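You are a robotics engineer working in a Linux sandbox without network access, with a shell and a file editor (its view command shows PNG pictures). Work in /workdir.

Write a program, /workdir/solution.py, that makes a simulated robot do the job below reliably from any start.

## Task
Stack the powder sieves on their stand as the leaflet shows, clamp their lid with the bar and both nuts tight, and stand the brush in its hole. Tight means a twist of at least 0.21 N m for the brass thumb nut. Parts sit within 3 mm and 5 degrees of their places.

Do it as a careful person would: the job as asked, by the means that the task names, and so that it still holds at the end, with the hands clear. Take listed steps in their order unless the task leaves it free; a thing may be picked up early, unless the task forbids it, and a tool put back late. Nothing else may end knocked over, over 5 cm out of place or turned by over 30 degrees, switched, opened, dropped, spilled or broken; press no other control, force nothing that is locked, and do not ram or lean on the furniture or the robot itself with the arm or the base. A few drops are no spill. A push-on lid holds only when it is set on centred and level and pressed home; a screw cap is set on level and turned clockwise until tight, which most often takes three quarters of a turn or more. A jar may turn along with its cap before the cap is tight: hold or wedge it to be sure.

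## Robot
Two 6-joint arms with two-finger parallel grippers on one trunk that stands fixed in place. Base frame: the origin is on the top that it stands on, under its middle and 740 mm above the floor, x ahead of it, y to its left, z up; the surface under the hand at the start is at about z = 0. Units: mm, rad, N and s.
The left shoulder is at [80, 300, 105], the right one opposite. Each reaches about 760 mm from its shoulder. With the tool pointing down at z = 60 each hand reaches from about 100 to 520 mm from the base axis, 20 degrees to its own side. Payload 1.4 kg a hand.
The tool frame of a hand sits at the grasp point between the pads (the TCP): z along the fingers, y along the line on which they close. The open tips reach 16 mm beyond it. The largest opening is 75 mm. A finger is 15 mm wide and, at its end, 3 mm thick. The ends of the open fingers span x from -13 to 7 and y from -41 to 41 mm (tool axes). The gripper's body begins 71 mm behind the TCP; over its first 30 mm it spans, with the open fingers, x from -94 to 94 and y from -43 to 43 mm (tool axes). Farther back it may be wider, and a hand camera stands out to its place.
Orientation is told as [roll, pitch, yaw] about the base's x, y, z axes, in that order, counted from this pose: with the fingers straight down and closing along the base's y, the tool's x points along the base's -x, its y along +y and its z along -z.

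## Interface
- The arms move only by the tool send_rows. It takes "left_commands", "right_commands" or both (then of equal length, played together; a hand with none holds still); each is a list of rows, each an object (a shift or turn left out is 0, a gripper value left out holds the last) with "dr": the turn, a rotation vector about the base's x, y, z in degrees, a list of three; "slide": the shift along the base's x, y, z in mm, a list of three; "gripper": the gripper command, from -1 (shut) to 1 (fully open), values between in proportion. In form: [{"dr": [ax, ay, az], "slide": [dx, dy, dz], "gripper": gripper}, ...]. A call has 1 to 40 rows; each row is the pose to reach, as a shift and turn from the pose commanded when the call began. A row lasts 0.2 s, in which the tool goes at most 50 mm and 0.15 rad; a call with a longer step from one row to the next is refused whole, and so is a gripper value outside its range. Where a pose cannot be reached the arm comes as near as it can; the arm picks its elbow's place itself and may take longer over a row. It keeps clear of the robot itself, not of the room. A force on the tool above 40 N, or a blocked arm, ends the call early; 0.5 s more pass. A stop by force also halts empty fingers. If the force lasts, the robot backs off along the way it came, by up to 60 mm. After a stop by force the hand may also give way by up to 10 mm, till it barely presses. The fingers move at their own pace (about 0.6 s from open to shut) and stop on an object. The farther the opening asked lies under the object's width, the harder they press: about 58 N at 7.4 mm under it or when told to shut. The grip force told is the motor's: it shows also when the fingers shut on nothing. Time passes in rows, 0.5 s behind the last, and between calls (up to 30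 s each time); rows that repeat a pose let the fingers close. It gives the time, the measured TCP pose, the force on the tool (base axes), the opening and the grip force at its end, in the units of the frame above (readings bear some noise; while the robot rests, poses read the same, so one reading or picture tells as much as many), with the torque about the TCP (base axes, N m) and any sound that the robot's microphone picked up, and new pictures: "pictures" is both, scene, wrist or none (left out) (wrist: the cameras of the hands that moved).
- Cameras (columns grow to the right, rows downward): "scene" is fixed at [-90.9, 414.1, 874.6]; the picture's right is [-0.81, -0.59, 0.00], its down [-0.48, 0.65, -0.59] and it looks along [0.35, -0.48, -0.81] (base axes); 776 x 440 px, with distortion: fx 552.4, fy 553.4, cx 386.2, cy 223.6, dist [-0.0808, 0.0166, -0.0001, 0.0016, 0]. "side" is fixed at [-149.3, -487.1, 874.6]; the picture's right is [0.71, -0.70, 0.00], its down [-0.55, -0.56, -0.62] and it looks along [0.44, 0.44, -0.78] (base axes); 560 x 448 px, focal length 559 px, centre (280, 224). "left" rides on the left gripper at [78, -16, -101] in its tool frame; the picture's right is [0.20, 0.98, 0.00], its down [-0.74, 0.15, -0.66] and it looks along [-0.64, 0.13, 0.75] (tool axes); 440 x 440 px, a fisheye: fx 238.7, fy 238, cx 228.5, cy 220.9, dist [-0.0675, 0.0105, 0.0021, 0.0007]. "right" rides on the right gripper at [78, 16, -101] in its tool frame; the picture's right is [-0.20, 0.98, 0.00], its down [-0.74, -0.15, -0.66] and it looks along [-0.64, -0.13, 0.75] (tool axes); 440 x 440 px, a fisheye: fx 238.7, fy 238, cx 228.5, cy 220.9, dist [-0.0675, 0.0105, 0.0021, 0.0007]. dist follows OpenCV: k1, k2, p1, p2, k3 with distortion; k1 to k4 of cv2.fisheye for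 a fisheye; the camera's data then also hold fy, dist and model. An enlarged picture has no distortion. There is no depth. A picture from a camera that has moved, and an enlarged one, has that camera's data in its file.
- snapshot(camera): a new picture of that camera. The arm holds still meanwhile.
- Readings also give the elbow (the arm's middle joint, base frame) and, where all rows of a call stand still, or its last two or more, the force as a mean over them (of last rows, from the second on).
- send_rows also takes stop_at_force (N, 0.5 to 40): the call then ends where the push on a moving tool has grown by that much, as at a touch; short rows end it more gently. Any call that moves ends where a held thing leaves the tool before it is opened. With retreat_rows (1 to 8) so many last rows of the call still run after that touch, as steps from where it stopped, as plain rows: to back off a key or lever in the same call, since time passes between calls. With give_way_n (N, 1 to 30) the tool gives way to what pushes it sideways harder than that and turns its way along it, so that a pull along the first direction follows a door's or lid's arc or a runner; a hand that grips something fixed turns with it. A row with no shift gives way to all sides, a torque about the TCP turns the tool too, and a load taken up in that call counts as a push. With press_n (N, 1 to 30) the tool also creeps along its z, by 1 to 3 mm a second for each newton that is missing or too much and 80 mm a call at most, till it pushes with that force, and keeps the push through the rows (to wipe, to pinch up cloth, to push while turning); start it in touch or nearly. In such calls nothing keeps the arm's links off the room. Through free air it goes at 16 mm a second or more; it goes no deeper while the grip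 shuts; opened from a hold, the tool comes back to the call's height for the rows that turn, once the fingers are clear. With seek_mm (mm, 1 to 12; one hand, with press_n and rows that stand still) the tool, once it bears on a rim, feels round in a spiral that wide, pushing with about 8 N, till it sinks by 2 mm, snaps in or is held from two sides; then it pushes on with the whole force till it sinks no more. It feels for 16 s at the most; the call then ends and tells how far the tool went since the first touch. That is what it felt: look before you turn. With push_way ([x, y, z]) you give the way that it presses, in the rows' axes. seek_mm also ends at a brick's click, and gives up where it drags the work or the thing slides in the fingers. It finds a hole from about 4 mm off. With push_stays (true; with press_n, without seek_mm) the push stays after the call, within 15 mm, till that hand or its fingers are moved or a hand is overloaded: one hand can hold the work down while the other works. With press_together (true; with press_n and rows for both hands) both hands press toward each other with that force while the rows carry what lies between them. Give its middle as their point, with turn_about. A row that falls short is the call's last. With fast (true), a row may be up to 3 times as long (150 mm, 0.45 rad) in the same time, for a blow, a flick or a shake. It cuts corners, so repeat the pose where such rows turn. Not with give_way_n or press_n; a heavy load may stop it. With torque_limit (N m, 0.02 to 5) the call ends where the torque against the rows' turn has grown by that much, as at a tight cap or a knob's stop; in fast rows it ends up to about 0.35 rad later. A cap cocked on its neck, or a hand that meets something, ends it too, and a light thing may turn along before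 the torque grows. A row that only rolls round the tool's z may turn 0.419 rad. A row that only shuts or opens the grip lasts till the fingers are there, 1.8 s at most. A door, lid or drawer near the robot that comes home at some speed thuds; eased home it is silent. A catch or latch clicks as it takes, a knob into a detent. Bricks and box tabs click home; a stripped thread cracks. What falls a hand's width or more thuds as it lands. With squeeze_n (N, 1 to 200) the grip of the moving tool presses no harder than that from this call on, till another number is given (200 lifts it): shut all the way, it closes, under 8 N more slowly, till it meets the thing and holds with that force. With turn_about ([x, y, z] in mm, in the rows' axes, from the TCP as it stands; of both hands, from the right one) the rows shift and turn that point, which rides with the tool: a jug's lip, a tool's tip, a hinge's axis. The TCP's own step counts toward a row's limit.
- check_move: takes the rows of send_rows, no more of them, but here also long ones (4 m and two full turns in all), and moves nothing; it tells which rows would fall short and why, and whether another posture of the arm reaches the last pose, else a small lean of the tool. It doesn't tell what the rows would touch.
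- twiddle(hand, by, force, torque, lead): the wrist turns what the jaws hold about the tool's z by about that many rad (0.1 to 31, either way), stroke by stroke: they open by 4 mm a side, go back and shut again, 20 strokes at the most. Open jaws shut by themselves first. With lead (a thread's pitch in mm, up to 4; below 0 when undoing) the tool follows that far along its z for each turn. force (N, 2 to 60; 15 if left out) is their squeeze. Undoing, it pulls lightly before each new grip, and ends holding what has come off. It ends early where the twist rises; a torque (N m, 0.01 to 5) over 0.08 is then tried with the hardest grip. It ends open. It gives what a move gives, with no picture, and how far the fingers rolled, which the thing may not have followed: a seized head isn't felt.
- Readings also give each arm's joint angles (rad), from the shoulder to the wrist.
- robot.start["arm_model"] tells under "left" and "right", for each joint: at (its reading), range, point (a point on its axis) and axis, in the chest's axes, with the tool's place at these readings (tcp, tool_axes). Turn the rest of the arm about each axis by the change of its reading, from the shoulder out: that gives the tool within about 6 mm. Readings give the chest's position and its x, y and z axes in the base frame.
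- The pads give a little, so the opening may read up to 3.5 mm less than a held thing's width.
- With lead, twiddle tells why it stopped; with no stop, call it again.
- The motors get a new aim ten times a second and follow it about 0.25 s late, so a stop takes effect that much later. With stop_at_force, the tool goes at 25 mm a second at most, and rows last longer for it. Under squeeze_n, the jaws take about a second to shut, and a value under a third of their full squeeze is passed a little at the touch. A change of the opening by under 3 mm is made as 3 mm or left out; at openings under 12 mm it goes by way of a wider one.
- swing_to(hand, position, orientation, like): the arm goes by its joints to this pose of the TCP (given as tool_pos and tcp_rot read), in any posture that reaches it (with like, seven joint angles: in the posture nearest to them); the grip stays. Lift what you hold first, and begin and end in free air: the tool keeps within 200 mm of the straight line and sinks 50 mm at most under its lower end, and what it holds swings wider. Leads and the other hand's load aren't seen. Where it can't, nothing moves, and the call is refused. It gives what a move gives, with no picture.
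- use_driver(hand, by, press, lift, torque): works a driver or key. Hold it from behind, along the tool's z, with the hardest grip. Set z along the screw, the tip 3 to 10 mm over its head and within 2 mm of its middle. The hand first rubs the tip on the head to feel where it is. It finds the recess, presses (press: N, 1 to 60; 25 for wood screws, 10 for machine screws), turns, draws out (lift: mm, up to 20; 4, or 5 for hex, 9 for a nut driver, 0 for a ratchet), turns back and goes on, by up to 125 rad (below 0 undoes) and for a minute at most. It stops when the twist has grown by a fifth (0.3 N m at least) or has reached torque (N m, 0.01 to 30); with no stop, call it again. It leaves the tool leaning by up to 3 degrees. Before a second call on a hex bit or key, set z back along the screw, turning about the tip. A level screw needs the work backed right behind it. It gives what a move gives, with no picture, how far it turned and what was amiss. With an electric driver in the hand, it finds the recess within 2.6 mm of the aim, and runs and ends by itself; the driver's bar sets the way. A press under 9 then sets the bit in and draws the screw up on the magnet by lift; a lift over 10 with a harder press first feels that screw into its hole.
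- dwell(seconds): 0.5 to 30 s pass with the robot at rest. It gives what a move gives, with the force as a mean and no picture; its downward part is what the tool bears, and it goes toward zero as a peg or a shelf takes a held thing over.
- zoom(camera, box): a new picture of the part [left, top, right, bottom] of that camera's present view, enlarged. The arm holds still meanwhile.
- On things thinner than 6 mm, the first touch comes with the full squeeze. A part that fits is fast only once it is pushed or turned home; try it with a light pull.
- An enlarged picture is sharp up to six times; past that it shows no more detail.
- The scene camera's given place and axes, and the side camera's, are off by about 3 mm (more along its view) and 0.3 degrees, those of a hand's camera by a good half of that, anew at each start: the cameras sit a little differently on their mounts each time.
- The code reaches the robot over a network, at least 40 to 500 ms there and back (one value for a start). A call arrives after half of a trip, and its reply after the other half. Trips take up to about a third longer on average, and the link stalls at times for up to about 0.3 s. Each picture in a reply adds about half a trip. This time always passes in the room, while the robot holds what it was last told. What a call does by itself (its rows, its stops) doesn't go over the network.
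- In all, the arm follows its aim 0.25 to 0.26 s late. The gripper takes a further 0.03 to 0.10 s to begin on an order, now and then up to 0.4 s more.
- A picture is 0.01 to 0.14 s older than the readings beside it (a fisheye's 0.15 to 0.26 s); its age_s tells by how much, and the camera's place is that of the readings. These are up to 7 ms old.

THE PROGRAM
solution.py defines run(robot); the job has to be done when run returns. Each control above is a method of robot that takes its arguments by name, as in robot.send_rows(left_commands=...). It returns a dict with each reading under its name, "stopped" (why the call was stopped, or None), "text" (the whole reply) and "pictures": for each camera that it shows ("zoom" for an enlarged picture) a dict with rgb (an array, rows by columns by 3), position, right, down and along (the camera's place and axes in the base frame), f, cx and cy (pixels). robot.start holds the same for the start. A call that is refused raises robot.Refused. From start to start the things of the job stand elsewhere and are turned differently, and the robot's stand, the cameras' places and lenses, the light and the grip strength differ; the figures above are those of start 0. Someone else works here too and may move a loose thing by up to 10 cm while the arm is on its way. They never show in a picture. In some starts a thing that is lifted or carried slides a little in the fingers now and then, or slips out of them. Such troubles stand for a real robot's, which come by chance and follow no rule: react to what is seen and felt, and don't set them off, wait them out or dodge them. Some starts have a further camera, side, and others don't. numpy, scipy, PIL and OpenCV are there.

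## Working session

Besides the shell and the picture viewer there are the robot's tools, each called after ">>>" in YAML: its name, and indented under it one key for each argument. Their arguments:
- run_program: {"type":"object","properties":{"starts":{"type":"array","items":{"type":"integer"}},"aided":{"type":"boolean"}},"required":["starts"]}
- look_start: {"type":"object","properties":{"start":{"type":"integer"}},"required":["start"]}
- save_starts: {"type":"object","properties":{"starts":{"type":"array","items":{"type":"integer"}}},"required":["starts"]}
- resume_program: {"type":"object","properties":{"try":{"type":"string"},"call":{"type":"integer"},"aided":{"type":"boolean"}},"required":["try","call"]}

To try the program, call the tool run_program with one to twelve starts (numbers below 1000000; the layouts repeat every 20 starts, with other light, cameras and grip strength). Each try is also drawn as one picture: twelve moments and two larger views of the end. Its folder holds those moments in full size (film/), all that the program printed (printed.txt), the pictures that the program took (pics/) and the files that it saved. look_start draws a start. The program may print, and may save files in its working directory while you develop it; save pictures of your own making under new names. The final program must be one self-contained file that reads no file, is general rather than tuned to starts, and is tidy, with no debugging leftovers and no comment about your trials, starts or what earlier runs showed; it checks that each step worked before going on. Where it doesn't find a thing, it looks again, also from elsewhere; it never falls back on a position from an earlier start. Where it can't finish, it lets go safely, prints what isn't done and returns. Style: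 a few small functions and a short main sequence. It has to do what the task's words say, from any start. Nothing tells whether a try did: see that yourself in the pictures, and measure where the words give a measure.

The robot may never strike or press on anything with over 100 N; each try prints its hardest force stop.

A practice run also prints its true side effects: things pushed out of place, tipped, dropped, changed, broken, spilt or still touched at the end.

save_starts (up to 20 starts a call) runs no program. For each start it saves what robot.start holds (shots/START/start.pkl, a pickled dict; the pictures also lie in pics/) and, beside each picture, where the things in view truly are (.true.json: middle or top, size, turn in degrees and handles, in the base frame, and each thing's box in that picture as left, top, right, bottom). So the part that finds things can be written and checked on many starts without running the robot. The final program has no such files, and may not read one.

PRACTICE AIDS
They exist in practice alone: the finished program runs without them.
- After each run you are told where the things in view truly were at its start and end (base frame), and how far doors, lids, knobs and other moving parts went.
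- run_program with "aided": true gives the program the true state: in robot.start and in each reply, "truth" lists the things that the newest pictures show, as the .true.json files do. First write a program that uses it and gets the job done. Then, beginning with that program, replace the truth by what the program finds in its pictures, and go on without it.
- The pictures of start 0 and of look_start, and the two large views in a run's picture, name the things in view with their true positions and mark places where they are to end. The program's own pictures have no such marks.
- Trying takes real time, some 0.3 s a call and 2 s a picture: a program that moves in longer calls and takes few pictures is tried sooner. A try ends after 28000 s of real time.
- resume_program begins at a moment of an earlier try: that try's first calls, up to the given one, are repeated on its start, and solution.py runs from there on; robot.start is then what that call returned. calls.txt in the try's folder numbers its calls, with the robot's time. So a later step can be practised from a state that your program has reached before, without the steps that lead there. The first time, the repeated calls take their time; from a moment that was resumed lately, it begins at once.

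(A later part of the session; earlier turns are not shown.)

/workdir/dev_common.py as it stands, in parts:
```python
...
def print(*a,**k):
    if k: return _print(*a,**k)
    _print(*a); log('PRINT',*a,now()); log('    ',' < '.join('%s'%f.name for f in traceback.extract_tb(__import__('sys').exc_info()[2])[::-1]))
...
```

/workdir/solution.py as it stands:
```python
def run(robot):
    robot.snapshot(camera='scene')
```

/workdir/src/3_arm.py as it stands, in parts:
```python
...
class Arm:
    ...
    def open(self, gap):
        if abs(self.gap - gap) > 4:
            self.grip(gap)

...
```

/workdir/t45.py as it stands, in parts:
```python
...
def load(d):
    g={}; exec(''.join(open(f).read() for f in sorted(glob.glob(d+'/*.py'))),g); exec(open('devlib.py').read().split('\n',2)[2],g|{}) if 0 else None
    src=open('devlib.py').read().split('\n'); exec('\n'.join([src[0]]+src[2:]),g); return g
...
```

```bash
cd /workdir; cp bak/solution_038.py solution.py; cat sl.py; grep -E "step|shut|peek" runs/037_start58/log.txt | sed -n '1,16p;130,175p' | sed 's/\[t[0-9].*//' | cut -c1-200
```

```text
import sys,re
import numpy as np
def load(path):
    strokes=[]
    for l in open(path):
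        if l.startswith('   shut'): strokes.append([])
        if l.startswith('   step') or l.startswith('   shut'):
            v=re.findall(r'(\w) \[(.*?)\] F\[(.*?)\] M(\S+) (\S+)',l)
            strokes[-1].append([[*map(float,a.split()),*map(float,f.split()),float(m),float(g)] for _,a,f,m,g in v])
        if l.startswith('    peek') and strokes: strokes[-1].append(re.findall(r' y(-?\d+)',l))
    return strokes
if __name__=='__main__':
  for path in sys.argv[2:]:
    S=load(path); n=int(sys.argv[1])
    free=np.array([[s for s in st if not s or not isinstance(s[0],str)][:7] for st in S[:18]]) if len(S)>18 and all(len([s for s in st if s and not isinstance(s[0],str)])==7 for st in S[:18]) else None
    print(path.split('/')[1],len(S),'strokes')
    if free is not None:
        for k in (0,1): print('  free M mean',(100*free[:,:,k,7].mean(0)).round().astype(int),'max',(100*free[:,:,k,7].max(0)).round().astype(int))
    for st in S[-n:]:
        print('   ',' '.join('(%s)'%','.join(s[:3]) if not s or isinstance(s[0],str) else '%d/%d'%(100*s[0][7],100*s[1][7]) for s in st))
   shut l [  0.7  55.9 215.5  -0.1] F[0.8 3.  0.1] M-0.07 25.7 | r [ -1.1 -56.4 212.4  90. ] F[ 2.1 -2.   0.5] M0.08 26.7 | 
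   step l [  1.2  56.1 215.7 -14.1] F[ 1.6 -3.9  0.9] M0.10 25.7 | r [ -1.4 -56.3 213.   75.5] F[2.8 2.  1.9] M0.10 26.7 | 
    peek TRUE nut [  0.  55. 215.] t0 y1 TRUE nut [  0. -55. 215.] t0 y165 TRUE stand [ 0.   0.  11.5] t0 y-90 TRUE bar [  0.   0. 200.] t0 y-90
   step l [  1.4  55.9 215.5 -29.6] F[ 1.8 -3.8  3.4] M0.07 25.7 | r [ -1.5 -56.1 213.3  60.1] F[1.9 0.3 0.7] M0.06 26.7 | 
   step l [  1.1  55.4 215.5 -44.6] F[ 2.2 -5.1  1.9] M0.09 25.7 | r [ -1.7 -56.  213.5  45.1] F[3.2 1.7 0.1] M0.07 26.7 | 
   step l [  1.   55.5 215.3 -59.6] F[-1.4 -1.8 -6.3] M0.07 25.7 | r [ -2.9 -55.  213.3  30.7] F[-1.4 -3.4  0.3] M0.11 26.7 | 
   step l [  0.7  55.7 215.  -74.8] F[-0.9 -5.2 -4.7] M0.08 25.7 | r [ -3.9 -54.5 213.2  15.7] F[ 0.4 -3.2  0.6] M0.13 26.7 | 
   step l [  0.3  55.8 214.8 -90. ] F[-4.3 -3.6 -5.8] M0.08 25.7 | r [ -3.9 -54.4 213.2   0.8] F[-0.6 -3.3  0.1] M0.11 26.7 | 
   shut l [  0.3  57.  215.3   0.1] F[-0.8  1.1  0. ] M-0.06 25.4 | r [ -2.1 -55.9 213.7  90.4] F[-3.5 -1.9 -0.5] M-0.03 26.7 | 
   step l [  0.8  56.8 215.3 -13.8] F[-0.6 -1.9  3.2] M0.10 25.1 | r [ -2.4 -55.4 213.9  75.8] F[1.9 1.2 5.4] M0.09 26.7 | 
   step l [  0.7  56.3 215.4 -28.8] F[-1.6 -0.5  2.4] M0.10 25.1 | r [ -2.6 -55.1 214.1  60.8] F[1.5 1.5 5.2] M0.11 26.7 | 
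   step l [  0.6  56.1 215.3 -44.4] F[-0.3 -1.5  1.7] M0.09 25.1 | r [ -2.4 -55.3 214.3  46. ] F[1.6 1.  4.7] M0.13 26.7 | 
   step l [  0.6  55.9 215.2 -59.5] F[-0.2 -1.1 -3. ] M0.12 25.1 | r [ -3.  -54.5 214.7  30.8] F[ 1.3 -0.3 -0.6] M0.12 26.7 | 
   step l [  0.6  56.1 214.9 -74.7] F[-3.5 -2.2 -4.9] M0.06 25.1 | r [ -3.1 -54.6 214.3  16. ] F[-0.7 -3.2 -0.2] M0.07 26.7 | 
   step l [ -0.1  55.8 214.6 -89.4] F[-3.2 -0.6 -3.6] M0.08 25.1 | r [ -3.3 -54.3 214.    0.5] F[ 0.1 -3.8 -0.1] M0.05 26.7 | 
   shut l [  1.6  56.7 215.2   0.2] F[-0.5  3.3  0.4] M-0.04 24.8 | r [ -1.4 -55.8 213.9  90.3] F[-4.6 -0.4  0.2] M-0.07 26.7 | 
    peek TRUE nut [  0.  57. 210.] t0 y-141 TRUE nut [ -3. -53. 210.] t0 y40 TRUE stand [-2.   2.  11.5] t0 y-92 TRUE bar [ -2.   3. 200.] t0 y-92
   step l [  0.6  56.2 208.2 -88.9] F[-4.6 -0.9 -2.8] M0.07 24.8 | r [ -4.2 -53.9 208.9   1.4] F[ 1.1 -2.1  0.1] M0.10 24.8 | 
   shut l [  0.3  57.3 209.1   0. ] F[ 1.8 -1.6  4.8] M-0.05 24.8 | r [ -2.8 -56.2 208.3  89.8] F[-0.3  0.9  0.3] M0.02 25.1 | 
   step l [  1.4  57.6 208.7 -14. ] F[-0.4  0.   1.2] M0.12 24.8 | r [ -4.  -54.8 208.4  75.7] F[2.1 2.1 4.9] M0.08 25.1 | 
   step l [  1.3  56.9 209.  -29.5] F[ 2.2 -2.5  3. ] M0.14 24.8 | r [ -3.4 -55.5 208.8  60.8] F[3.2 2.6 4.2] M0.10 25.1 | 
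   step l [  1.1  56.8 208.7 -44.3] F[ 0.8 -1.7  4.7] M0.12 24.8 | r [ -4.  -54.7 208.9  46.2] F[-2.  -0.5 -1.2] M0.14 25.1 | 
   step l [  1.   56.6 208.6 -59.5] F[-0.7 -1.4 -2.4] M0.08 24.8 | r [ -3.7 -54.9 208.7  31.1] F[-1.1 -2.6  0.2] M0.12 25.1 | 
   step l [  0.7  56.4 208.2 -74.2] F[-2.4  1.  -1.7] M0.08 24.8 | r [ -4.5 -54.2 208.9  15.8] F[-1.6 -3.  -0.1] M0.09 24.8 | 
   step l [  0.2  56.5 208.1 -89.4] F[-4.1  1.4 -2.4] M0.10 24.8 | r [ -4.2 -54.  208.9   1.1] F[ 0.4 -2.8  0.6] M0.10 24.8 | 
   shut l [  0.6  57.4 207.9   0.1] F[-0.5  3.5  0.3] M-0.07 25.1 | r [ -2.5 -56.4 206.8  90. ] F[-5.3 -1.5  0. ] M-0.05 25.1 | 
   step l [  1.   57.3 208.1 -14.4] F[ 1.8 -3.1  3.1] M0.12 25.1 | r [ -3.7 -55.4 207.4  75.8] F[2.7 2.  3.6] M0.14 25.1 | 
   step l [  1.4  57.4 207.9 -29.4] F[ 1.  -2.1  1.5] M0.10 25.1 | r [ -4.2 -55.1 207.2  60.7] F[1.7 1.2 5.3] M0.07 25.1 | 
   step l [  0.3  55.9 207.8 -44.4] F[ 2.3 -2.7  4.3] M0.12 25.1 | r [ -4.1 -55.  207.6  46. ] F[-1.2 -0.5  0.3] M0.12 25.1 | 
   step l [  1.   56.6 207.8 -59.3] F[-0.9  0.  -4. ] M0.10 25.1 | r [ -4.2 -54.9 207.7  31.3] F[-1.1 -2.   0.1] M0.10 25.1 | 
   step l [  0.6  56.6 207.8 -74.7] F[-1.  -1.7 -5.7] M0.09 25.1 | r [ -4.1 -54.5 207.7  15.9] F[-1.1 -2.4  0.1] M0.09 24.8 | 
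   step l [ -0.1  56.2 207.4 -89.2] F[-3.1  0.6 -4.8] M0.10 25.1 | r [ -5.2 -53.5 207.7   0.9] F[ 0.  -3.1 -0.9] M0.07 24.8 | 
   shut l [  0.6  57.5 207.8   0. ] F[ 0.4 -1.9  3. ] M-0.01 25.1 | r [ -3.4 -56.1 207.2  90.2] F[2.5 1.5 2.5] M-0.03 24.8 | 
   step l [  1.3  57.8 208.  -14.2] F[ 1.7 -2.1  1.8] M0.08 25.1 | r [ -4.3 -55.2 207.4  75.6] F[3.5 1.6 2.6] M0.13 24.8 | 
   step l [  1.1  56.9 207.9 -29.5] F[ 1.6 -1.3  4.8] M0.11 25.1 | r [ -4.4 -55.1 207.1  60.6] F[-0.6 -1.5  0.9] M0.13 24.8 | 
   step l [  1.4  56.9 208.  -44.7] F[ 1.2 -3.3  3.9] M0.11 24.8 | r [ -4.7 -54.7 207.6  45.8] F[ 0.2 -0.1  3.6] M0.12 24.8 | 
   step l [  1.   56.8 207.7 -59.3] F[-0.6 -1.9 -3.8] M0.06 24.8 | r [ -4.5 -54.8 207.6  30.8] F[-1.8 -3.7  0.2] M0.11 24.8 | 
   step l [  0.7  56.6 207.3 -74.7] F[-3.8  0.7 -4.7] M0.07 24.8 | r [ -5.2 -54.1 207.7  15.8] F[-0.1 -3.4  0.1] M0.16 24.8 | 
   step l [  0.4  56.8 207.1 -89.3] F[-3.9 -0.4 -2.9] M0.08 24.8 | r [ -4.9 -53.7 207.7   0.7] F[-1.5 -3.6 -0.8] M0.07 24.8 | 
   shut l [  0.3  57.1 208.    0.2] F[-1.   3.6  0.3] M-0.05 25.1 | r [ -2.7 -55.9 206.5  89.8] F[3.4 2.8 2.7] M-0.04 25.1 | 
   step l [  0.9  57.9 208.1 -14.3] F[ 0.5 -2.3  3. ] M0.12 25.1 | r [ -4.1 -54.8 206.5  75.6] F[2.7 0.7 2.4] M0.10 25.1 | 
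   step l [  1.   57.6 208.1 -29.5] F[ 1.5 -2.9  4.6] M0.08 24.8 | r [ -4.  -54.6 206.9  60.5] F[ 1.5  1.2 -0.1] M0.11 25.1 | 
   step l [  0.5  56.9 207.5 -44.7] F[ 0.1 -0.1  2.4] M0.09 24.8 | r [ -3.6 -54.6 206.9  45.9] F[-1.4 -2.8  0. ] M0.15 25.1 | 
   step l [  0.6  56.9 207.4 -59.8] F[-3.8  2.5 -0.8] M0.11 24.8 | r [ -3.7 -54.6 207.1  31.4] F[-1.4 -3.3 -0.2] M0.11 25.1 | 
   step l [  0.6  57.  207.2 -74.1] F[-3.2  0.2 -0.5] M0.10 24.8 | r [ -4.7 -53.7 207.1  16.1] F[ 0.7 -2.1 -0.4] M0.11 24.8 | 
   step l [  0.1  56.9 206.7 -89.6] F[-3.1  0.9 -1.7] M0.10 25.1 | r [ -4.6 -53.5 206.8   1. ] F[ 0.5 -1.8 -2.6] M0.13 24.8 | 
   shut l [  0.4  57.3 207.5  -0.2] F[ 2.2 -0.4  1.1] M-0.05 25.1 | r [ -2.4 -56.  206.1  90.3] F[-4.5 -0.2  0.7] M-0.05 25.1 | 
   step l [  1.6  57.7 207.5 -14.6] F[ 0.3 -2.3  1.8] M0.08 24.8 | r [ -3.7 -55.2 206.6  75.8] F[2.2 1.5 1.9] M0.07 24.8 | 
    peek TRUE nut [  0.  57. 208.] t0 y-171 TRUE nut [ -3. -53. 208.] t0 y9 TRUE stand [-2.   2.  11.5] t0 y-92 TRUE bar [ -2.   2. 200.] t0 y-92
   step l [  1.5  57.  207.5 -29.2] F[-0.8  0.1  1.2] M0.14 24.8 | r [ -3.1 -55.7 206.9  60.9] F[2.3 2.6 2. ] M0.13 24.8 | 
   step l [  1.4  56.6 207.1 -44.5] F[ 0.5 -1.3  4.3] M0.11 24.8 | r [ -4.1 -54.9 207.   46.1] F[2.3 2.7 4.2] M0.07 24.8 | 
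   step l [  1.4  56.4 207.1 -59.7] F[-2.7  1.  -4.9] M0.08 24.8 | r [ -4.6 -54.2 206.8  30.9] F[-0.9 -2.8 -0.8] M0.10 24.8 | 
   step l [  1.   56.4 206.9 -74.6] F[-4.1  0.7 -3.2] M0.10 24.8 | r [ -4.6 -54.  206.9  15.9] F[-1.1 -3.3 -0.3] M0.10 24.8 | 
   step l [  0.4  56.5 206.6 -89.1] F[-3.1 -1.3 -0.8] M0.06 24.8 | r [ -4.6 -53.8 206.7   1. ] F[-0.3 -3.1  0.4] M0.11 24.8 | 
   shut l [  0.3  57.8 207.7   0.1] F[ 1.  -3.8  4.1] M0.05 25.1 | r [ -2.8 -56.  206.1  90.2] F[-4.8 -1.4 -0.2] M-0.04 25.1 | 
   step l [  1.3  57.7 207.4 -14.5] F[ 0.7 -2.9  2.1] M0.10 25.1 | r [ -3.7 -55.2 206.5  76. ] F[2.3 1.1 2.3] M0.07 25.1 | 
   step l [  1.1  57.3 207.4 -29.5] F[ 1.1 -1.8  2.8] M0.10 25.1 | r [ -3.6 -55.4 206.4  60.8] F[2.4 2.4 4.6] M0.10 24.8 | 
   step l [  1.   57.  207.3 -44.5] F[ 1.1 -1.6 -2.2] M0.09 24.8 | r [ -4.  -55.1 206.6  46. ] F[1.  2.1 1. ] M0.12 24.8 | 
   step l [  0.8  56.7 207.3 -59.3] F[-2.2  0.7 -6. ] M0.09 24.8 | r [ -3.9 -54.8 206.7  30.9] F[-3.1 -4.1  0.5] M0.11 24.8 | 
   step l [  0.9  57.  207.  -74.5] F[-2.4 -2.7 -5.8] M0.06 25.1 | r [ -4.9 -53.8 206.6  16.3] F[-0.4 -1.2  0.4] M0.12 24.8 | 
   step l [  0.3  56.9 206.6 -89.6] F[-3.5 -1.8 -5. ] M0.08 25.1 | r [ -4.8 -53.6 206.6   1.1] F[ 0.2 -2.   1.3] M0.08 24.8 | 
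   shut l [  0.3  57.3 206.7  -0.1] F[-0.2  3.9  0.3] M-0.02 25.1 | r [ -2.8 -56.6 205.   90.4] F[-1.7 -0.1  0.5] M-0.01 25.1 | 
```

>>> save_starts:
  starts: [108]

```text
shots/108: start.pkl, pics/000_scene.true.json, pics/000_right.true.json, pics/000_left.true.json, pics/000_side.true.json
```

```bash
cd /workdir; ls shots/108 shots/108/pics; python3 -c "
import json
d=json.load(open('shots/108/pics/000_scene.true.json'))
print(d[:2] if isinstance(d,list) else str(d)[:900])"; ls runs/041_start108/pics runs/041_start108/film | head -20; cat dev_exp.py | head -40
```

```text
shots/108:
pics
start.pkl

shots/108/pics:
000_left.json
000_left.png
000_left.true.json
000_right.json
000_right.png
000_right.true.json
000_scene.json
000_scene.png
000_scene.true.json
000_side.json
000_side.png
000_side.true.json
{'time_s': 0.0, 'things': [{'name': 'steel sieve pan', 'centre': [302.0, -86.0, 25.0], 'size': [56.0, 56.0, 26.0], 'yaw': 70.0, 'tilt': 0, 'foot_top_z': [12.0, 38.0], 'box': [442, 274, 477, 308]}, {'name': 'white powder sieve', 'centre': [207.0, 384.0, 22.0], 'size': [56.0, 56.0, 26.0], 'yaw': 158.0, 'tilt': 28, 'foot_top_z': [-7.0, 51.0], 'box': [232, 197, 258, 219]}, {'name': 'blue powder sieve', 'centre': [341.0, -226.0, 25.0], 'size': [56.0, 56.0, 26.0], 'yaw': -42.0, 'tilt': 0, 'foot_top_z': [12.0, 38.0]}, {'name': 'yellow powder sieve', 'centre': [317.0, 390.0, 20.0], 'size': [56.0, 56.0, 26.0], 'yaw': -93.0, 'tilt': 21, 'foot_top_z': [-2.0, 43.0], 'box': [271, 176, 298, 197]}, {'name': 'green powder sieve', 'centre': [453.0, 54.0, 25.0], 'size': [56.0, 56.0, 26.0], 'yaw': 28.0, 'tilt': 0, 'foot_top_z': [12.0, 38.0], 'box': [434, 206, 463, 232]}, {'name': 'red powder sieve', 'centr
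runs/041_start108/film:
00_1331s.png
01_1331s.png
02_1401s.png
03_1401s.png
04_1476s.png
05_1476s.png
06_1554s.png
07_1554s.png
08_1630s.png
09_1630s.png
10_1630s.png
11_1630s.png

runs/041_start108/pics:
1251_scene.json
1251_scene.png

import time
DATA=[]
_learn=Arm.learn
def learn(self,T):
    _learn(self,T); log('learn',self.side,vec(T),'off',np.degrees(self.offsets),self.base+G['S'])
Arm.learn=learn
def pick_out(room,arm,view,names):
    log('view',arm.side,vec(arm.reading)[:3],'t %.0f cpu %.0f'%(arm.reply['clock'],time.process_time())); DATA.append(('wide',arm.side,view.lens,view.camera,view.depth.astype(np.float16),arm.tool()))
    for n,T in G['things'].items():
        c=apply(T,(0,0,13))
        if in_sight(view,c) and view.shows(apply(T,PARTS[n].shape.points)).mean()>.85 and G.get(n,0)<2:
            z=arm.look(apply(T,PARTS[n].shape.points),18); DATA.append((n,arm.side,z.lens,z.camera,z.depth.astype(np.float16),arm.tool())); room.things[n]=T; G[n]=G.get(n,0)+1
def run(robot):
    tr=robot.start['truth']; G['S']=S=np.array([t['centre'] for t in tr if t['name']=='sieve stand'][0])*[1,1,0]+[0,15,0]; G['robot']=robot
    G['things']=true_things(tr,S); log(list(G['things']), time.ctime())
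    room=Room(robot)
    try:
        for a in room.arms: find_stand(a)
        find(room,list(G['things']))
    finally:
        pickle.dump((S,G['things'],DATA),open('data.pkl','wb')); log('end',time.ctime())
```

```bash
cd /workdir; cat > probe.py <<'E'
import numpy as np
def run(robot):
    r=robot.zoom(camera='side',box=[225,110,335,250])
    print([(t['name'].split()[0][:3],t['tilt'],t.get('box')) for t in r['truth'] if 'sieve' in t['name'] or 'bar' in t['name'] or 'nut' in t['name']])
    r=robot.snapshot(camera='side')
    r=robot.snapshot(camera='left')
    r=robot.snapshot(camera='right')
    print([r.get(s+k) for s in ('left_','right_') for k in ('finger_gap','contact_force','moment')])
E
cp probe.py solution.py; python3 - <<'E'
import json,numpy as np
c=json.load(open('/workdir/runs/038_start108/pics/000_side.json')); print(c)
for p in [(280,75,230),(280,75,30)]:
    d=np.array(p)-c['position']; print([c['cx']+c['f']*(d@c['right'])/(d@c['along']),c['cy']+c['f']*(d@c['down'])/(d@c['along'])])
E
```

```text
{'position': [-672.6, 1071.6, 1005.2], 'right': [-0.7233, -0.6906, 0.0], 'down': [-0.3652, 0.3825, -0.8487], 'along': [0.5861, -0.6138, -0.5289], 'f': 615.4, 'cx': 280.0, 'cy': 224.0, 'age_s': 0.086}
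[np.float64(279.70258147283573), np.float64(196.27771263731705)]
[np.float64(279.7212436200451), np.float64(259.980103197787)]
```

```bash
cd /workdir; python3 - <<'E'
import json,numpy as np
c=json.load(open('/workdir/runs/038_start108/pics/000_scene.json')); print(c)
for p in [(280,75,230),(280,75,30)]:
    d=np.array(p)-c['position']; print([c['cx']+c['f']*(d@c['right'])/(d@c['along']),c['cy']+c['f']*(d@c['down'])/(d@c['along'])])
E
cat > probe.py <<'E'
def run(robot):
    for cam,box in (('side',[238,186,322,270]),('scene',[330,110,460,260])):
        r=robot.zoom(camera=cam,box=box)
        print([(t['name'].split()[-1 if 'powder' not in t['name'] else 0][:3],t['tilt'],*t.get('box',())) for t in r['truth'] if 'sieve' in t['name'] or 'bar' in t['name'] or 'nut' in t['name']])
    robot.snapshot(camera='left')
    robot.snapshot(camera='right')
E
cp probe.py solution.py
```

```text
{'position': [-257.1, -443.6, 628.5], 'right': [0.6813, -0.732, 0.0], 'down': [-0.4232, -0.3939, -0.8159], 'along': [0.5972, 0.5559, -0.5782], 'f': 540.8, 'cx': 386.2, 'cy': 223.6, 'fy': 541.7, 'dist': [-0.0808, 0.0166, -0.0001, 0.0016, 0], 'model': 'radial', 'age_s': 0.119}
[np.float64(377.38122641336815), np.float64(155.02800010521065)]
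[np.float64(378.4489727384784), np.float64(255.72693746706096)]
```

>>> resume_program:
  try: "038_start108"
  call: 1201
  aided: true

```text
start 108: the program ran to its end; ended at 1671 s after 4 calls; force stops 0; side effects: none; picture: runs/043_start108/film.png
truly, at the start (base frame, mm): steel sieve pan middle [302.0, -86.0, 25.0], turned 70.0 degrees; white powder sieve middle [207.0, 384.0, 22.0], turned 158.0 degrees; blue powder sieve middle [341.0, -226.0, 25.0], turned -42.0 degrees; yellow powder sieve middle [317.0, 390.0, 20.0], turned -93.0 degrees; green powder sieve middle [453.0, 54.0, 25.0], turned 28.0 degrees; red powder sieve middle [166.0, 280.0, 19.0], turned -71.0 degrees; black powder sieve middle [340.0, 230.0, 25.0], turned -90.0 degrees; sieve lid middle [207.0, -208.0, 25.0], turned -15.0 degrees; clamp bar middle [420.0, 270.0, 28.0], turned -90.0 degrees; sieve brush middle [420.0, -208.0, 61.0], turned -90.0 degrees; brass thumb nut middle [428.0, 121.0, 20.0], turned 94.0 degrees; brass thumb nut middle [385.0, 15.0, 20.0], turned 98.0 degrees; cream work board middle [350.0, 60.0, 17.0], turned -90.0 degrees; sieve stand middle [280.0, 60.0, 117.0], turned -90.0 degrees; divider middle [315.0, -550.0, 34.0], turned 0.0 degrees; slotted block middle [315.0, -550.0, 10.0], turned 0.0 degrees
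truly, at the end (base frame, mm): steel sieve pan middle [279.0, 76.0, 47.0], turned 69.0 degrees; white powder sieve middle [280.0, 76.0, 67.0], turned 32.0 degrees; blue powder sieve middle [280.0, 76.0, 87.0], turned 16.0 degrees; yellow powder sieve middle [280.0, 77.0, 107.0], turned -122.0 degrees; green powder sieve middle [279.0, 77.0, 127.0], turned 101.0 degrees; red powder sieve middle [279.0, 77.0, 147.0], turned 32.0 degrees; black powder sieve middle [278.0, 77.0, 167.0], turned -76.0 degrees; sieve lid middle [277.0, 77.0, 187.0], turned 29.0 degrees; clamp bar middle [280.0, 75.0, 205.0], turned 89.0 degrees; sieve brush middle [420.0, -208.0, 61.0], turned -90.0 degrees; brass thumb nut middle [280.0, 131.0, 217.0], turned -156.0 degrees; brass thumb nut middle [278.0, 21.0, 217.0], turned 159.0 degrees; sieve stand middle [279.0, 61.0, 117.0], turned -91.0 degrees; cream work board middle [350.0, 60.0, 17.0], turned -90.0 degrees; leaflet middle [628.0, 97.0, 133.0], turned -91.0 degrees
[('pan', 0), ('whi', 0), ('blu', 0), ('yel', 0), ('gre', 0), ('red', 0), ('bla', 0), ('lid', 0), ('bar', 0), ('bru', 0), ('nut', 0), ('nut', 0), ('sta', 0)]
[('pan', 0), ('whi', 0), ('blu', 0), ('yel', 0), ('gre', 0), ('red', 0), ('bla', 0), ('lid', 0), ('bar', 0), ('bru', 0), ('nut', 0), ('nut', 0), ('sta', 0)]
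```

>>> resume_program:
  try: "038_start108"
  call: 1211
  aided: true

```text
start 108: the program ran to its end; ended at 1690 s after 4 calls; force stops 0; side effects: ss nut0 is still touched; ss nut1 is still touched; picture: runs/044_start108/film.png
truly, at the start (base frame, mm): steel sieve pan middle [302.0, -86.0, 25.0], turned 70.0 degrees; white powder sieve middle [207.0, 384.0, 22.0], turned 158.0 degrees; blue powder sieve middle [341.0, -226.0, 25.0], turned -42.0 degrees; yellow powder sieve middle [317.0, 390.0, 20.0], turned -93.0 degrees; green powder sieve middle [453.0, 54.0, 25.0], turned 28.0 degrees; red powder sieve middle [166.0, 280.0, 19.0], turned -71.0 degrees; black powder sieve middle [340.0, 230.0, 25.0], turned -90.0 degrees; sieve lid middle [207.0, -208.0, 25.0], turned -15.0 degrees; clamp bar middle [420.0, 270.0, 28.0], turned -90.0 degrees; sieve brush middle [420.0, -208.0, 61.0], turned -90.0 degrees; brass thumb nut middle [428.0, 121.0, 20.0], turned 94.0 degrees; brass thumb nut middle [385.0, 15.0, 20.0], turned 98.0 degrees; cream work board middle [350.0, 60.0, 17.0], turned -90.0 degrees; sieve stand middle [280.0, 60.0, 117.0], turned -90.0 degrees; divider middle [315.0, -550.0, 34.0], turned 0.0 degrees; slotted block middle [315.0, -550.0, 10.0], turned 0.0 degrees
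truly, at the end (base frame, mm): steel sieve pan middle [279.0, 77.0, 47.0], turned 69.0 degrees; white powder sieve middle [280.0, 76.0, 67.0], turned 32.0 degrees; blue powder sieve middle [280.0, 76.0, 87.0], turned 17.0 degrees; yellow powder sieve middle [280.0, 77.0, 107.0], turned -122.0 degrees; green powder sieve middle [279.0, 77.0, 127.0], turned 101.0 degrees; red powder sieve middle [279.0, 77.0, 147.0], turned 32.0 degrees; black powder sieve middle [278.0, 77.0, 167.0], turned -76.0 degrees; sieve lid middle [278.0, 77.0, 187.0], turned 29.0 degrees; clamp bar middle [280.0, 75.0, 205.0], turned 89.0 degrees; sieve brush middle [420.0, -208.0, 61.0], turned -90.0 degrees; brass thumb nut middle [280.0, 131.0, 217.0], turned 113.0 degrees; brass thumb nut middle [278.0, 21.0, 217.0], turned 69.0 degrees; sieve stand middle [279.0, 61.0, 117.0], turned -91.0 degrees; cream work board middle [350.0, 60.0, 17.0], turned -90.0 degrees; leaflet middle [628.0, 97.0, 133.0], turned -91.0 degrees
[('pan', 0), ('whi', 0), ('blu', 0), ('yel', 0), ('gre', 0), ('red', 0), ('bla', 0), ('lid', 0), ('bar', 0), ('bru', 0), ('nut', 0), ('nut', 0), ('sta', 0)]
[('pan', 0), ('whi', 0), ('blu', 0), ('yel', 0), ('gre', 0), ('red', 0), ('bla', 0), ('lid', 0), ('bar', 0), ('bru', 0), ('nut', 0), ('nut', 0), ('sta', 0)]
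```

>>> resume_program:
  try: "038_start108"
  call: 1227
  aided: true

```text
start 108: the program ran to its end; ended at 1715 s after 4 calls; force stops 0; side effects: none; picture: runs/045_start108/film.png
truly, at the start (base frame, mm): steel sieve pan middle [302.0, -86.0, 25.0], turned 70.0 degrees; white powder sieve middle [207.0, 384.0, 22.0], turned 158.0 degrees; blue powder sieve middle [341.0, -226.0, 25.0], turned -42.0 degrees; yellow powder sieve middle [317.0, 390.0, 20.0], turned -93.0 degrees; green powder sieve middle [453.0, 54.0, 25.0], turned 28.0 degrees; red powder sieve middle [166.0, 280.0, 19.0], turned -71.0 degrees; black powder sieve middle [340.0, 230.0, 25.0], turned -90.0 degrees; sieve lid middle [207.0, -208.0, 25.0], turned -15.0 degrees; clamp bar middle [420.0, 270.0, 28.0], turned -90.0 degrees; sieve brush middle [420.0, -208.0, 61.0], turned -90.0 degrees; brass thumb nut middle [428.0, 121.0, 20.0], turned 94.0 degrees; brass thumb nut middle [385.0, 15.0, 20.0], turned 98.0 degrees; cream work board middle [350.0, 60.0, 17.0], turned -90.0 degrees; sieve stand middle [280.0, 60.0, 117.0], turned -90.0 degrees; divider middle [315.0, -550.0, 34.0], turned 0.0 degrees; slotted block middle [315.0, -550.0, 10.0], turned 0.0 degrees
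truly, at the end (base frame, mm): steel sieve pan middle [279.0, 77.0, 47.0], turned 69.0 degrees; white powder sieve middle [280.0, 76.0, 67.0], turned 32.0 degrees; blue powder sieve middle [280.0, 76.0, 87.0], turned 16.0 degrees; yellow powder sieve middle [280.0, 77.0, 107.0], turned -122.0 degrees; green powder sieve middle [279.0, 77.0, 127.0], turned 101.0 degrees; red powder sieve middle [279.0, 77.0, 147.0], turned 32.0 degrees; black powder sieve middle [279.0, 77.0, 167.0], turned -76.0 degrees; sieve lid middle [279.0, 78.0, 187.0], turned 29.0 degrees; clamp bar middle [280.0, 76.0, 205.0], turned 89.0 degrees; sieve brush middle [420.0, -208.0, 61.0], turned -90.0 degrees; brass thumb nut middle [280.0, 131.0, 217.0], turned 40.0 degrees; brass thumb nut middle [278.0, 22.0, 217.0], turned -19.0 degrees; sieve stand middle [279.0, 62.0, 117.0], turned -91.0 degrees; cream work board middle [350.0, 60.0, 17.0], turned -90.0 degrees; leaflet middle [628.0, 97.0, 133.0], turned -91.0 degrees
[('pan', 0), ('whi', 0), ('blu', 0), ('yel', 0), ('gre', 0), ('red', 0), ('bla', 0), ('lid', 0), ('bar', 0), ('bru', 0), ('nut', 0), ('nut', 0), ('sta', 0)]
[('pan', 0), ('whi', 0), ('blu', 0), ('yel', 0), ('gre', 0), ('red', 0), ('bla', 0), ('lid', 0), ('bar', 0), ('bru', 0), ('nut', 0), ('nut', 0), ('sta', 0)]
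```

```bash
cd /workdir; cat > probe.py <<'E'
def run(robot):
    for k in range(6):
        r=robot.zoom(camera='scene',box=[330,110,460,260])
        print([(t['name'].split()[-1 if 'powder' not in t['name'] else 0][:3],int(t['centre'][0]),int(t['centre'][1])) for t in r['truth'] if 'sieve' in t['name'] or 'bar' in t['name'] or 'nut' in t['name']])
        robot.zoom(camera='side',box=[238,186,322,270])
        if k<5: robot.dwell(seconds=25)
E
cp probe.py solution.py
```

```text
(no output)
```

>>> resume_program:
  try: "038_start108"
  call: 1233
  aided: true

```text
start 108: the program ran to its end; ended at 1855 s after 17 calls; force stops 0; side effects: none; picture: runs/046_start108/film.png
truly, at the start (base frame, mm): steel sieve pan middle [302.0, -86.0, 25.0], turned 70.0 degrees; white powder sieve middle [207.0, 384.0, 22.0], turned 158.0 degrees; blue powder sieve middle [341.0, -226.0, 25.0], turned -42.0 degrees; yellow powder sieve middle [317.0, 390.0, 20.0], turned -93.0 degrees; green powder sieve middle [453.0, 54.0, 25.0], turned 28.0 degrees; red powder sieve middle [166.0, 280.0, 19.0], turned -71.0 degrees; black powder sieve middle [340.0, 230.0, 25.0], turned -90.0 degrees; sieve lid middle [207.0, -208.0, 25.0], turned -15.0 degrees; clamp bar middle [420.0, 270.0, 28.0], turned -90.0 degrees; sieve brush middle [420.0, -208.0, 61.0], turned -90.0 degrees; brass thumb nut middle [428.0, 121.0, 20.0], turned 94.0 degrees; brass thumb nut middle [385.0, 15.0, 20.0], turned 98.0 degrees; cream work board middle [350.0, 60.0, 17.0], turned -90.0 degrees; sieve stand middle [280.0, 60.0, 117.0], turned -90.0 degrees; divider middle [315.0, -550.0, 34.0], turned 0.0 degrees; slotted block middle [315.0, -550.0, 10.0], turned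 0.0 degrees
truly, at the end (base frame, mm): steel sieve pan middle [279.0, 77.0, 47.0], turned 69.0 degrees; white powder sieve middle [280.0, 76.0, 67.0], turned 32.0 degrees; blue powder sieve middle [280.0, 76.0, 87.0], turned 16.0 degrees; yellow powder sieve middle [280.0, 77.0, 107.0], turned -122.0 degrees; green powder sieve middle [279.0, 77.0, 127.0], turned 101.0 degrees; red powder sieve middle [279.0, 77.0, 147.0], turned 32.0 degrees; black powder sieve middle [279.0, 77.0, 167.0], turned -76.0 degrees; sieve lid middle [279.0, 78.0, 187.0], turned 29.0 degrees; clamp bar middle [280.0, 76.0, 205.0], turned 89.0 degrees; sieve brush middle [420.0, -208.0, 61.0], turned -90.0 degrees; brass thumb nut middle [280.0, 131.0, 217.0], turned 40.0 degrees; brass thumb nut middle [278.0, 22.0, 217.0], turned -19.0 degrees; divider middle [315.0, -550.0, 34.0], turned 0.0 degrees; slotted block middle [315.0, -550.0, 10.0], turned 0.0 degrees; sieve stand middle [279.0, 62.0, 117.0], turned -91.0 degrees; cream work board middle [350.0, 60.0, 17.0], turned -90.0 degrees
[('pan', 279, 77), ('whi', 280, 76), ('blu', 280, 76), ('yel', 280, 77), ('gre', 279, 77), ('red', 279, 77), ('bla', 279, 77), ('lid', 279, 78), ('bar', 280, 76), ('bru', 420, -208), ('nut', 280, 131), ('nut', 278, 22), ('sta', 279, 62)]
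[('pan', 279, 77), ('whi', 280, 76), ('blu', 280, 76), ('yel', 280, 77), ('gre', 279, 77), ('red', 279, 77), ('bla', 279, 77), ('lid', 279, 78), ('bar', 280, 76), ('bru', 420, -208), ('nut', 280, 131), ('nut', 278, 22), ('sta', 279, 62)]
[('pan', 279, 77), ('whi', 280, 76), ('blu', 280, 76), ('yel', 280, 77), ('gre', 279, 77), ('red', 279, 77), ('bla', 279, 77), ('lid', 279, 78), ('bar', 280, 76), ('bru', 420, -208), ('nut', 280, 131), ('nut', 278, 22), ('sta', 279, 62)]
[('pan', 279, 77), ('whi', 280, 76), ('blu', 280, 76), ('yel', 280, 77), ('gre', 279, 77), ('red', 279, 77), ('bla', 279, 77), ('lid', 279, 78), ('bar', 280, 76), ('bru', 420, -208), ('nut', 280, 131), ('nut', 278, 22), ('sta', 279, 62)]
[('pan', 279, 77), ('whi', 280, 76), ('blu', 280, 76), ('yel', 280, 77), ('gre', 279, 77), ('red', 279, 77), ('bla', 279, 77), ('lid', 279, 78), ('bar', 280, 76), ('bru', 420, -208), ('nut', 280, 131), ('nut', 278, 22), ('sta', 279, 62)]
[('pan', 279, 77), ('whi', 280, 76), ('blu', 280, 76), ('yel', 280, 77), ('gre', 279, 77), ('red', 279, 77), ('bla', 279, 77), ('lid', 279, 78), ('bar', 280, 76), ('bru', 420, -208), ('nut', 280, 131), ('nut', 278, 22), ('sta', 279, 62)]
```

```bash
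cd /workdir; sed -n '1250,1312p' runs/038_start108/calls.txt | awk '{printf "%s:%.1f%s ",$1,$2,($4=="send_rows"?"":substr($4,1,2))}'; cat > probe.py <<'E'
def run(robot):
    r=robot.zoom(camera='scene',box=[310,110,460,280])
    robot.zoom(camera='side',box=[228,176,332,280])
    print([robot.start.get(s+k) for s in ('left_','right_') for k in ('finger_gap','contact_force')])
E
cp probe.py solution.py
```

```text
1250:1742.3 1251:1743.8 1252:1744.8 1253:1746.3 1254:1748.4 1255:1748.6zo 1256:1749.1ch 1257:1749.8ch 1258:1753.3 1259:1754.3ch 1260:1762.0ch 1261:1766.8 1262:1767.0zo 1263:1767.5zo 1264:1767.9zo 1265:1770.0 1266:1771.1 1267:1772.2 1268:1773.2 1269:1774.3 1270:1775.8 1271:1776.9 1272:1778.0 1273:1779.0 1274:1780.1 1275:1781.2 1276:1782.3 1277:1783.4 1278:1784.5 1279:1784.6zo 1280:1785.2zo 1281:1786.2zo 1282:1786.7zo 1283:1788.1 1284:1789.2 1285:1790.3 1286:1791.3 1287:1792.4 1288:1792.6zo 1289:1793.1zo 1290:1794.2zo 1291:1794.7zo 1292:1796.1 1293:1797.2 1294:1798.2 1295:1799.3 1296:1800.4 1297:1801.5 1298:1804.3 1299:1804.5zo 1300:1805.0zo 1301:1806.2zo 1302:1806.6zo 1303:1808.5 1304:1810.5 1305:1810.7zo 1306:1811.2ch 1307:1824.9ch 1308:1830.6 1309:1835.1 1310:1835.3ch 1311:1836.2ch 1312:1841.1 
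```

>>> resume_program:
  try: "038_start108"
  call: 1291
  aided: true

```text
start 108: the program ran to its end; ended at 1798 s after 2 calls; force stops 0; side effects: ss brush is still touched; picture: runs/047_start108/film.png
truly, at the start (base frame, mm): steel sieve pan middle [302.0, -86.0, 25.0], turned 70.0 degrees; white powder sieve middle [207.0, 384.0, 22.0], turned 158.0 degrees; blue powder sieve middle [341.0, -226.0, 25.0], turned -42.0 degrees; yellow powder sieve middle [317.0, 390.0, 20.0], turned -93.0 degrees; green powder sieve middle [453.0, 54.0, 25.0], turned 28.0 degrees; red powder sieve middle [166.0, 280.0, 19.0], turned -71.0 degrees; black powder sieve middle [340.0, 230.0, 25.0], turned -90.0 degrees; sieve lid middle [207.0, -208.0, 25.0], turned -15.0 degrees; clamp bar middle [420.0, 270.0, 28.0], turned -90.0 degrees; sieve brush middle [420.0, -208.0, 61.0], turned -90.0 degrees; brass thumb nut middle [428.0, 121.0, 20.0], turned 94.0 degrees; brass thumb nut middle [385.0, 15.0, 20.0], turned 98.0 degrees; cream work board middle [350.0, 60.0, 17.0], turned -90.0 degrees; sieve stand middle [280.0, 60.0, 117.0], turned -90.0 degrees; divider middle [315.0, -550.0, 34.0], turned 0.0 degrees; slotted block middle [315.0, -550.0, 10.0], turned 0.0 degrees
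truly, at the end (base frame, mm): steel sieve pan middle [279.0, 77.0, 47.0], turned 69.0 degrees; white powder sieve middle [280.0, 76.0, 67.0], turned 32.0 degrees; blue powder sieve middle [280.0, 76.0, 87.0], turned 16.0 degrees; yellow powder sieve middle [280.0, 77.0, 107.0], turned -122.0 degrees; green powder sieve middle [279.0, 77.0, 127.0], turned 101.0 degrees; red powder sieve middle [279.0, 77.0, 147.0], turned 32.0 degrees; black powder sieve middle [279.0, 77.0, 167.0], turned -76.0 degrees; sieve lid middle [280.0, 78.0, 187.0], turned 29.0 degrees; clamp bar middle [280.0, 76.0, 205.0], turned 89.0 degrees; sieve brush middle [256.0, -10.0, 90.0], turned -121.0 degrees; brass thumb nut middle [280.0, 131.0, 217.0], turned 40.0 degrees; brass thumb nut middle [278.0, 22.0, 217.0], turned -19.0 degrees; sieve stand middle [279.0, 62.0, 117.0], turned -91.0 degrees; cream work board middle [350.0, 60.0, 17.0], turned -90.0 degrees; leaflet middle [628.0, 97.0, 133.0], turned -91.0 degrees
[45.9, [-0.1, 0.8, 0.9], 12.5, [-0.7, 0.2, -2.2]]
```

>>> resume_program:
  try: "038_start108"
  call: 1302
  aided: true

```text
start 108: the program ran to its end; ended at 1810 s after 2 calls; force stops 0; side effects: ss brush is still touched; picture: runs/048_start108/film.png
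truly, at the start (base frame, mm): steel sieve pan middle [302.0, -86.0, 25.0], turned 70.0 degrees; white powder sieve middle [207.0, 384.0, 22.0], turned 158.0 degrees; blue powder sieve middle [341.0, -226.0, 25.0], turned -42.0 degrees; yellow powder sieve middle [317.0, 390.0, 20.0], turned -93.0 degrees; green powder sieve middle [453.0, 54.0, 25.0], turned 28.0 degrees; red powder sieve middle [166.0, 280.0, 19.0], turned -71.0 degrees; black powder sieve middle [340.0, 230.0, 25.0], turned -90.0 degrees; sieve lid middle [207.0, -208.0, 25.0], turned -15.0 degrees; clamp bar middle [420.0, 270.0, 28.0], turned -90.0 degrees; sieve brush middle [420.0, -208.0, 61.0], turned -90.0 degrees; brass thumb nut middle [428.0, 121.0, 20.0], turned 94.0 degrees; brass thumb nut middle [385.0, 15.0, 20.0], turned 98.0 degrees; cream work board middle [350.0, 60.0, 17.0], turned -90.0 degrees; sieve stand middle [280.0, 60.0, 117.0], turned -90.0 degrees; divider middle [315.0, -550.0, 34.0], turned 0.0 degrees; slotted block middle [315.0, -550.0, 10.0], turned 0.0 degrees
truly, at the end (base frame, mm): steel sieve pan middle [279.0, 77.0, 47.0], turned 69.0 degrees; white powder sieve middle [279.0, 76.0, 67.0], turned 32.0 degrees; blue powder sieve middle [280.0, 76.0, 87.0], turned 16.0 degrees; yellow powder sieve middle [280.0, 77.0, 107.0], turned -122.0 degrees; green powder sieve middle [279.0, 77.0, 127.0], turned 101.0 degrees; red powder sieve middle [279.0, 77.0, 147.0], turned 32.0 degrees; black powder sieve middle [279.0, 77.0, 167.0], turned -76.0 degrees; sieve lid middle [280.0, 78.0, 187.0], turned 29.0 degrees; clamp bar middle [280.0, 76.0, 205.0], turned 89.0 degrees; sieve brush middle [255.0, -12.0, 68.0], turned -120.0 degrees; brass thumb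 nut middle [280.0, 131.0, 217.0], turned 40.0 degrees; brass thumb nut middle [278.0, 22.0, 217.0], turned -19.0 degrees; sieve stand middle [279.0, 62.0, 117.0], turned -91.0 degrees; cream work board middle [350.0, 60.0, 17.0], turned -90.0 degrees; leaflet middle [628.0, 97.0, 133.0], turned -91.0 degrees
[45.9, [0.0, 0.9, 0.3], 12.5, [-0.3, -0.5, 3.2]]
```

>>> resume_program:
  try: "038_start108"
  call: 1305
  aided: true

```text
start 108: the program ran to its end; ended at 1814 s after 2 calls; force stops 0; side effects: none; picture: runs/049_start108/film.png
truly, at the start (base frame, mm): steel sieve pan middle [302.0, -86.0, 25.0], turned 70.0 degrees; white powder sieve middle [207.0, 384.0, 22.0], turned 158.0 degrees; blue powder sieve middle [341.0, -226.0, 25.0], turned -42.0 degrees; yellow powder sieve middle [317.0, 390.0, 20.0], turned -93.0 degrees; green powder sieve middle [453.0, 54.0, 25.0], turned 28.0 degrees; red powder sieve middle [166.0, 280.0, 19.0], turned -71.0 degrees; black powder sieve middle [340.0, 230.0, 25.0], turned -90.0 degrees; sieve lid middle [207.0, -208.0, 25.0], turned -15.0 degrees; clamp bar middle [420.0, 270.0, 28.0], turned -90.0 degrees; sieve brush middle [420.0, -208.0, 61.0], turned -90.0 degrees; brass thumb nut middle [428.0, 121.0, 20.0], turned 94.0 degrees; brass thumb nut middle [385.0, 15.0, 20.0], turned 98.0 degrees; cream work board middle [350.0, 60.0, 17.0], turned -90.0 degrees; sieve stand middle [280.0, 60.0, 117.0], turned -90.0 degrees; divider middle [315.0, -550.0, 34.0], turned 0.0 degrees; slotted block middle [315.0, -550.0, 10.0], turned 0.0 degrees
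truly, at the end (base frame, mm): steel sieve pan middle [279.0, 77.0, 47.0], turned 69.0 degrees; white powder sieve middle [279.0, 76.0, 67.0], turned 32.0 degrees; blue powder sieve middle [280.0, 76.0, 87.0], turned 16.0 degrees; yellow powder sieve middle [280.0, 77.0, 107.0], turned -122.0 degrees; green powder sieve middle [279.0, 77.0, 127.0], turned 101.0 degrees; red powder sieve middle [279.0, 77.0, 147.0], turned 32.0 degrees; black powder sieve middle [279.0, 77.0, 167.0], turned -76.0 degrees; sieve lid middle [280.0, 78.0, 187.0], turned 29.0 degrees; clamp bar middle [280.0, 76.0, 205.0], turned 89.0 degrees; sieve brush middle [255.0, -12.0, 67.0], turned -120.0 degrees; brass thumb nut middle [280.0, 131.0, 217.0], turned 40.0 degrees; brass thumb nut middle [278.0, 22.0, 217.0], turned -19.0 degrees; sieve stand middle [279.0, 62.0, 117.0], turned -91.0 degrees; cream work board middle [350.0, 60.0, 17.0], turned -90.0 degrees; leaflet middle [628.0, 97.0, 133.0], turned -91.0 degrees
[45.9, [0.0, 0.8, 0.3], 36.5, [1.2, -0.1, -1.9]]
```

>>> resume_program:
  try: "038_start108"
  call: 1308
  aided: true

```text
start 108: the program ran to its end; ended at 1833 s after 2 calls; force stops 0; side effects: none; picture: runs/050_start108/film.png
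truly, at the start (base frame, mm): steel sieve pan middle [302.0, -86.0, 25.0], turned 70.0 degrees; white powder sieve middle [207.0, 384.0, 22.0], turned 158.0 degrees; blue powder sieve middle [341.0, -226.0, 25.0], turned -42.0 degrees; yellow powder sieve middle [317.0, 390.0, 20.0], turned -93.0 degrees; green powder sieve middle [453.0, 54.0, 25.0], turned 28.0 degrees; red powder sieve middle [166.0, 280.0, 19.0], turned -71.0 degrees; black powder sieve middle [340.0, 230.0, 25.0], turned -90.0 degrees; sieve lid middle [207.0, -208.0, 25.0], turned -15.0 degrees; clamp bar middle [420.0, 270.0, 28.0], turned -90.0 degrees; sieve brush middle [420.0, -208.0, 61.0], turned -90.0 degrees; brass thumb nut middle [428.0, 121.0, 20.0], turned 94.0 degrees; brass thumb nut middle [385.0, 15.0, 20.0], turned 98.0 degrees; cream work board middle [350.0, 60.0, 17.0], turned -90.0 degrees; sieve stand middle [280.0, 60.0, 117.0], turned -90.0 degrees; divider middle [315.0, -550.0, 34.0], turned 0.0 degrees; slotted block middle [315.0, -550.0, 10.0], turned 0.0 degrees
truly, at the end (base frame, mm): steel sieve pan middle [279.0, 77.0, 47.0], turned 69.0 degrees; white powder sieve middle [279.0, 76.0, 67.0], turned 32.0 degrees; blue powder sieve middle [280.0, 76.0, 87.0], turned 16.0 degrees; yellow powder sieve middle [280.0, 77.0, 107.0], turned -122.0 degrees; green powder sieve middle [279.0, 77.0, 127.0], turned 101.0 degrees; red powder sieve middle [279.0, 77.0, 147.0], turned 32.0 degrees; black powder sieve middle [279.0, 77.0, 167.0], turned -76.0 degrees; sieve lid middle [280.0, 78.0, 187.0], turned 29.0 degrees; clamp bar middle [280.0, 76.0, 205.0], turned 89.0 degrees; sieve brush middle [255.0, -12.0, 67.0], turned -120.0 degrees; brass thumb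 nut middle [280.0, 131.0, 217.0], turned 40.0 degrees; brass thumb nut middle [278.0, 22.0, 217.0], turned -19.0 degrees; sieve stand middle [279.0, 62.0, 117.0], turned -91.0 degrees; cream work board middle [350.0, 60.0, 17.0], turned -90.0 degrees; leaflet middle [628.0, 97.0, 133.0], turned -91.0 degrees
[45.9, [-1.5, 0.4, -3.8], 36.5, [0.7, 0.1, 0.5]]
```

>>> resume_program:
  try: "038_start108"
  call: 1312
  aided: true

```text
start 108: the program ran to its end; ended at 1844 s after 2 calls; force stops 0; side effects: none; picture: runs/051_start108/film.png
truly, at the start (base frame, mm): steel sieve pan middle [302.0, -86.0, 25.0], turned 70.0 degrees; white powder sieve middle [207.0, 384.0, 22.0], turned 158.0 degrees; blue powder sieve middle [341.0, -226.0, 25.0], turned -42.0 degrees; yellow powder sieve middle [317.0, 390.0, 20.0], turned -93.0 degrees; green powder sieve middle [453.0, 54.0, 25.0], turned 28.0 degrees; red powder sieve middle [166.0, 280.0, 19.0], turned -71.0 degrees; black powder sieve middle [340.0, 230.0, 25.0], turned -90.0 degrees; sieve lid middle [207.0, -208.0, 25.0], turned -15.0 degrees; clamp bar middle [420.0, 270.0, 28.0], turned -90.0 degrees; sieve brush middle [420.0, -208.0, 61.0], turned -90.0 degrees; brass thumb nut middle [428.0, 121.0, 20.0], turned 94.0 degrees; brass thumb nut middle [385.0, 15.0, 20.0], turned 98.0 degrees; cream work board middle [350.0, 60.0, 17.0], turned -90.0 degrees; sieve stand middle [280.0, 60.0, 117.0], turned -90.0 degrees; divider middle [315.0, -550.0, 34.0], turned 0.0 degrees; slotted block middle [315.0, -550.0, 10.0], turned 0.0 degrees
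truly, at the end (base frame, mm): steel sieve pan middle [279.0, 77.0, 47.0], turned 69.0 degrees; white powder sieve middle [279.0, 76.0, 67.0], turned 32.0 degrees; blue powder sieve middle [280.0, 76.0, 87.0], turned 16.0 degrees; yellow powder sieve middle [280.0, 77.0, 107.0], turned -122.0 degrees; green powder sieve middle [279.0, 77.0, 127.0], turned 101.0 degrees; red powder sieve middle [279.0, 77.0, 147.0], turned 32.0 degrees; black powder sieve middle [279.0, 77.0, 167.0], turned -76.0 degrees; sieve lid middle [280.0, 78.0, 187.0], turned 29.0 degrees; clamp bar middle [280.0, 76.0, 205.0], turned 89.0 degrees; sieve brush middle [255.0, -12.0, 67.0], turned -120.0 degrees; brass thumb nut middle [280.0, 131.0, 217.0], turned 40.0 degrees; brass thumb nut middle [278.0, 22.0, 217.0], turned -19.0 degrees; divider middle [315.0, -550.0, 34.0], turned 0.0 degrees; slotted block middle [315.0, -550.0, 10.0], turned 0.0 degrees; sieve stand middle [279.0, 62.0, 117.0], turned -91.0 degrees; cream work board middle [350.0, 60.0, 17.0], turned -90.0 degrees
[45.9, [-0.8, -0.1, -1.5], 36.5, [-1.4, 0.7, -2.7]]
```

```bash
cd /workdir; cp bak/solution_038.py solution.py; ls runs/051_start108/film
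```

```text
00_1827s.png
01_1827s.png
02_1827s.png
03_1827s.png
04_1827s.png
05_1827s.png
06_1844s.png
07_1844s.png
08_1844s.png
09_1844s.png
10_1844s.png
11_1844s.png
```

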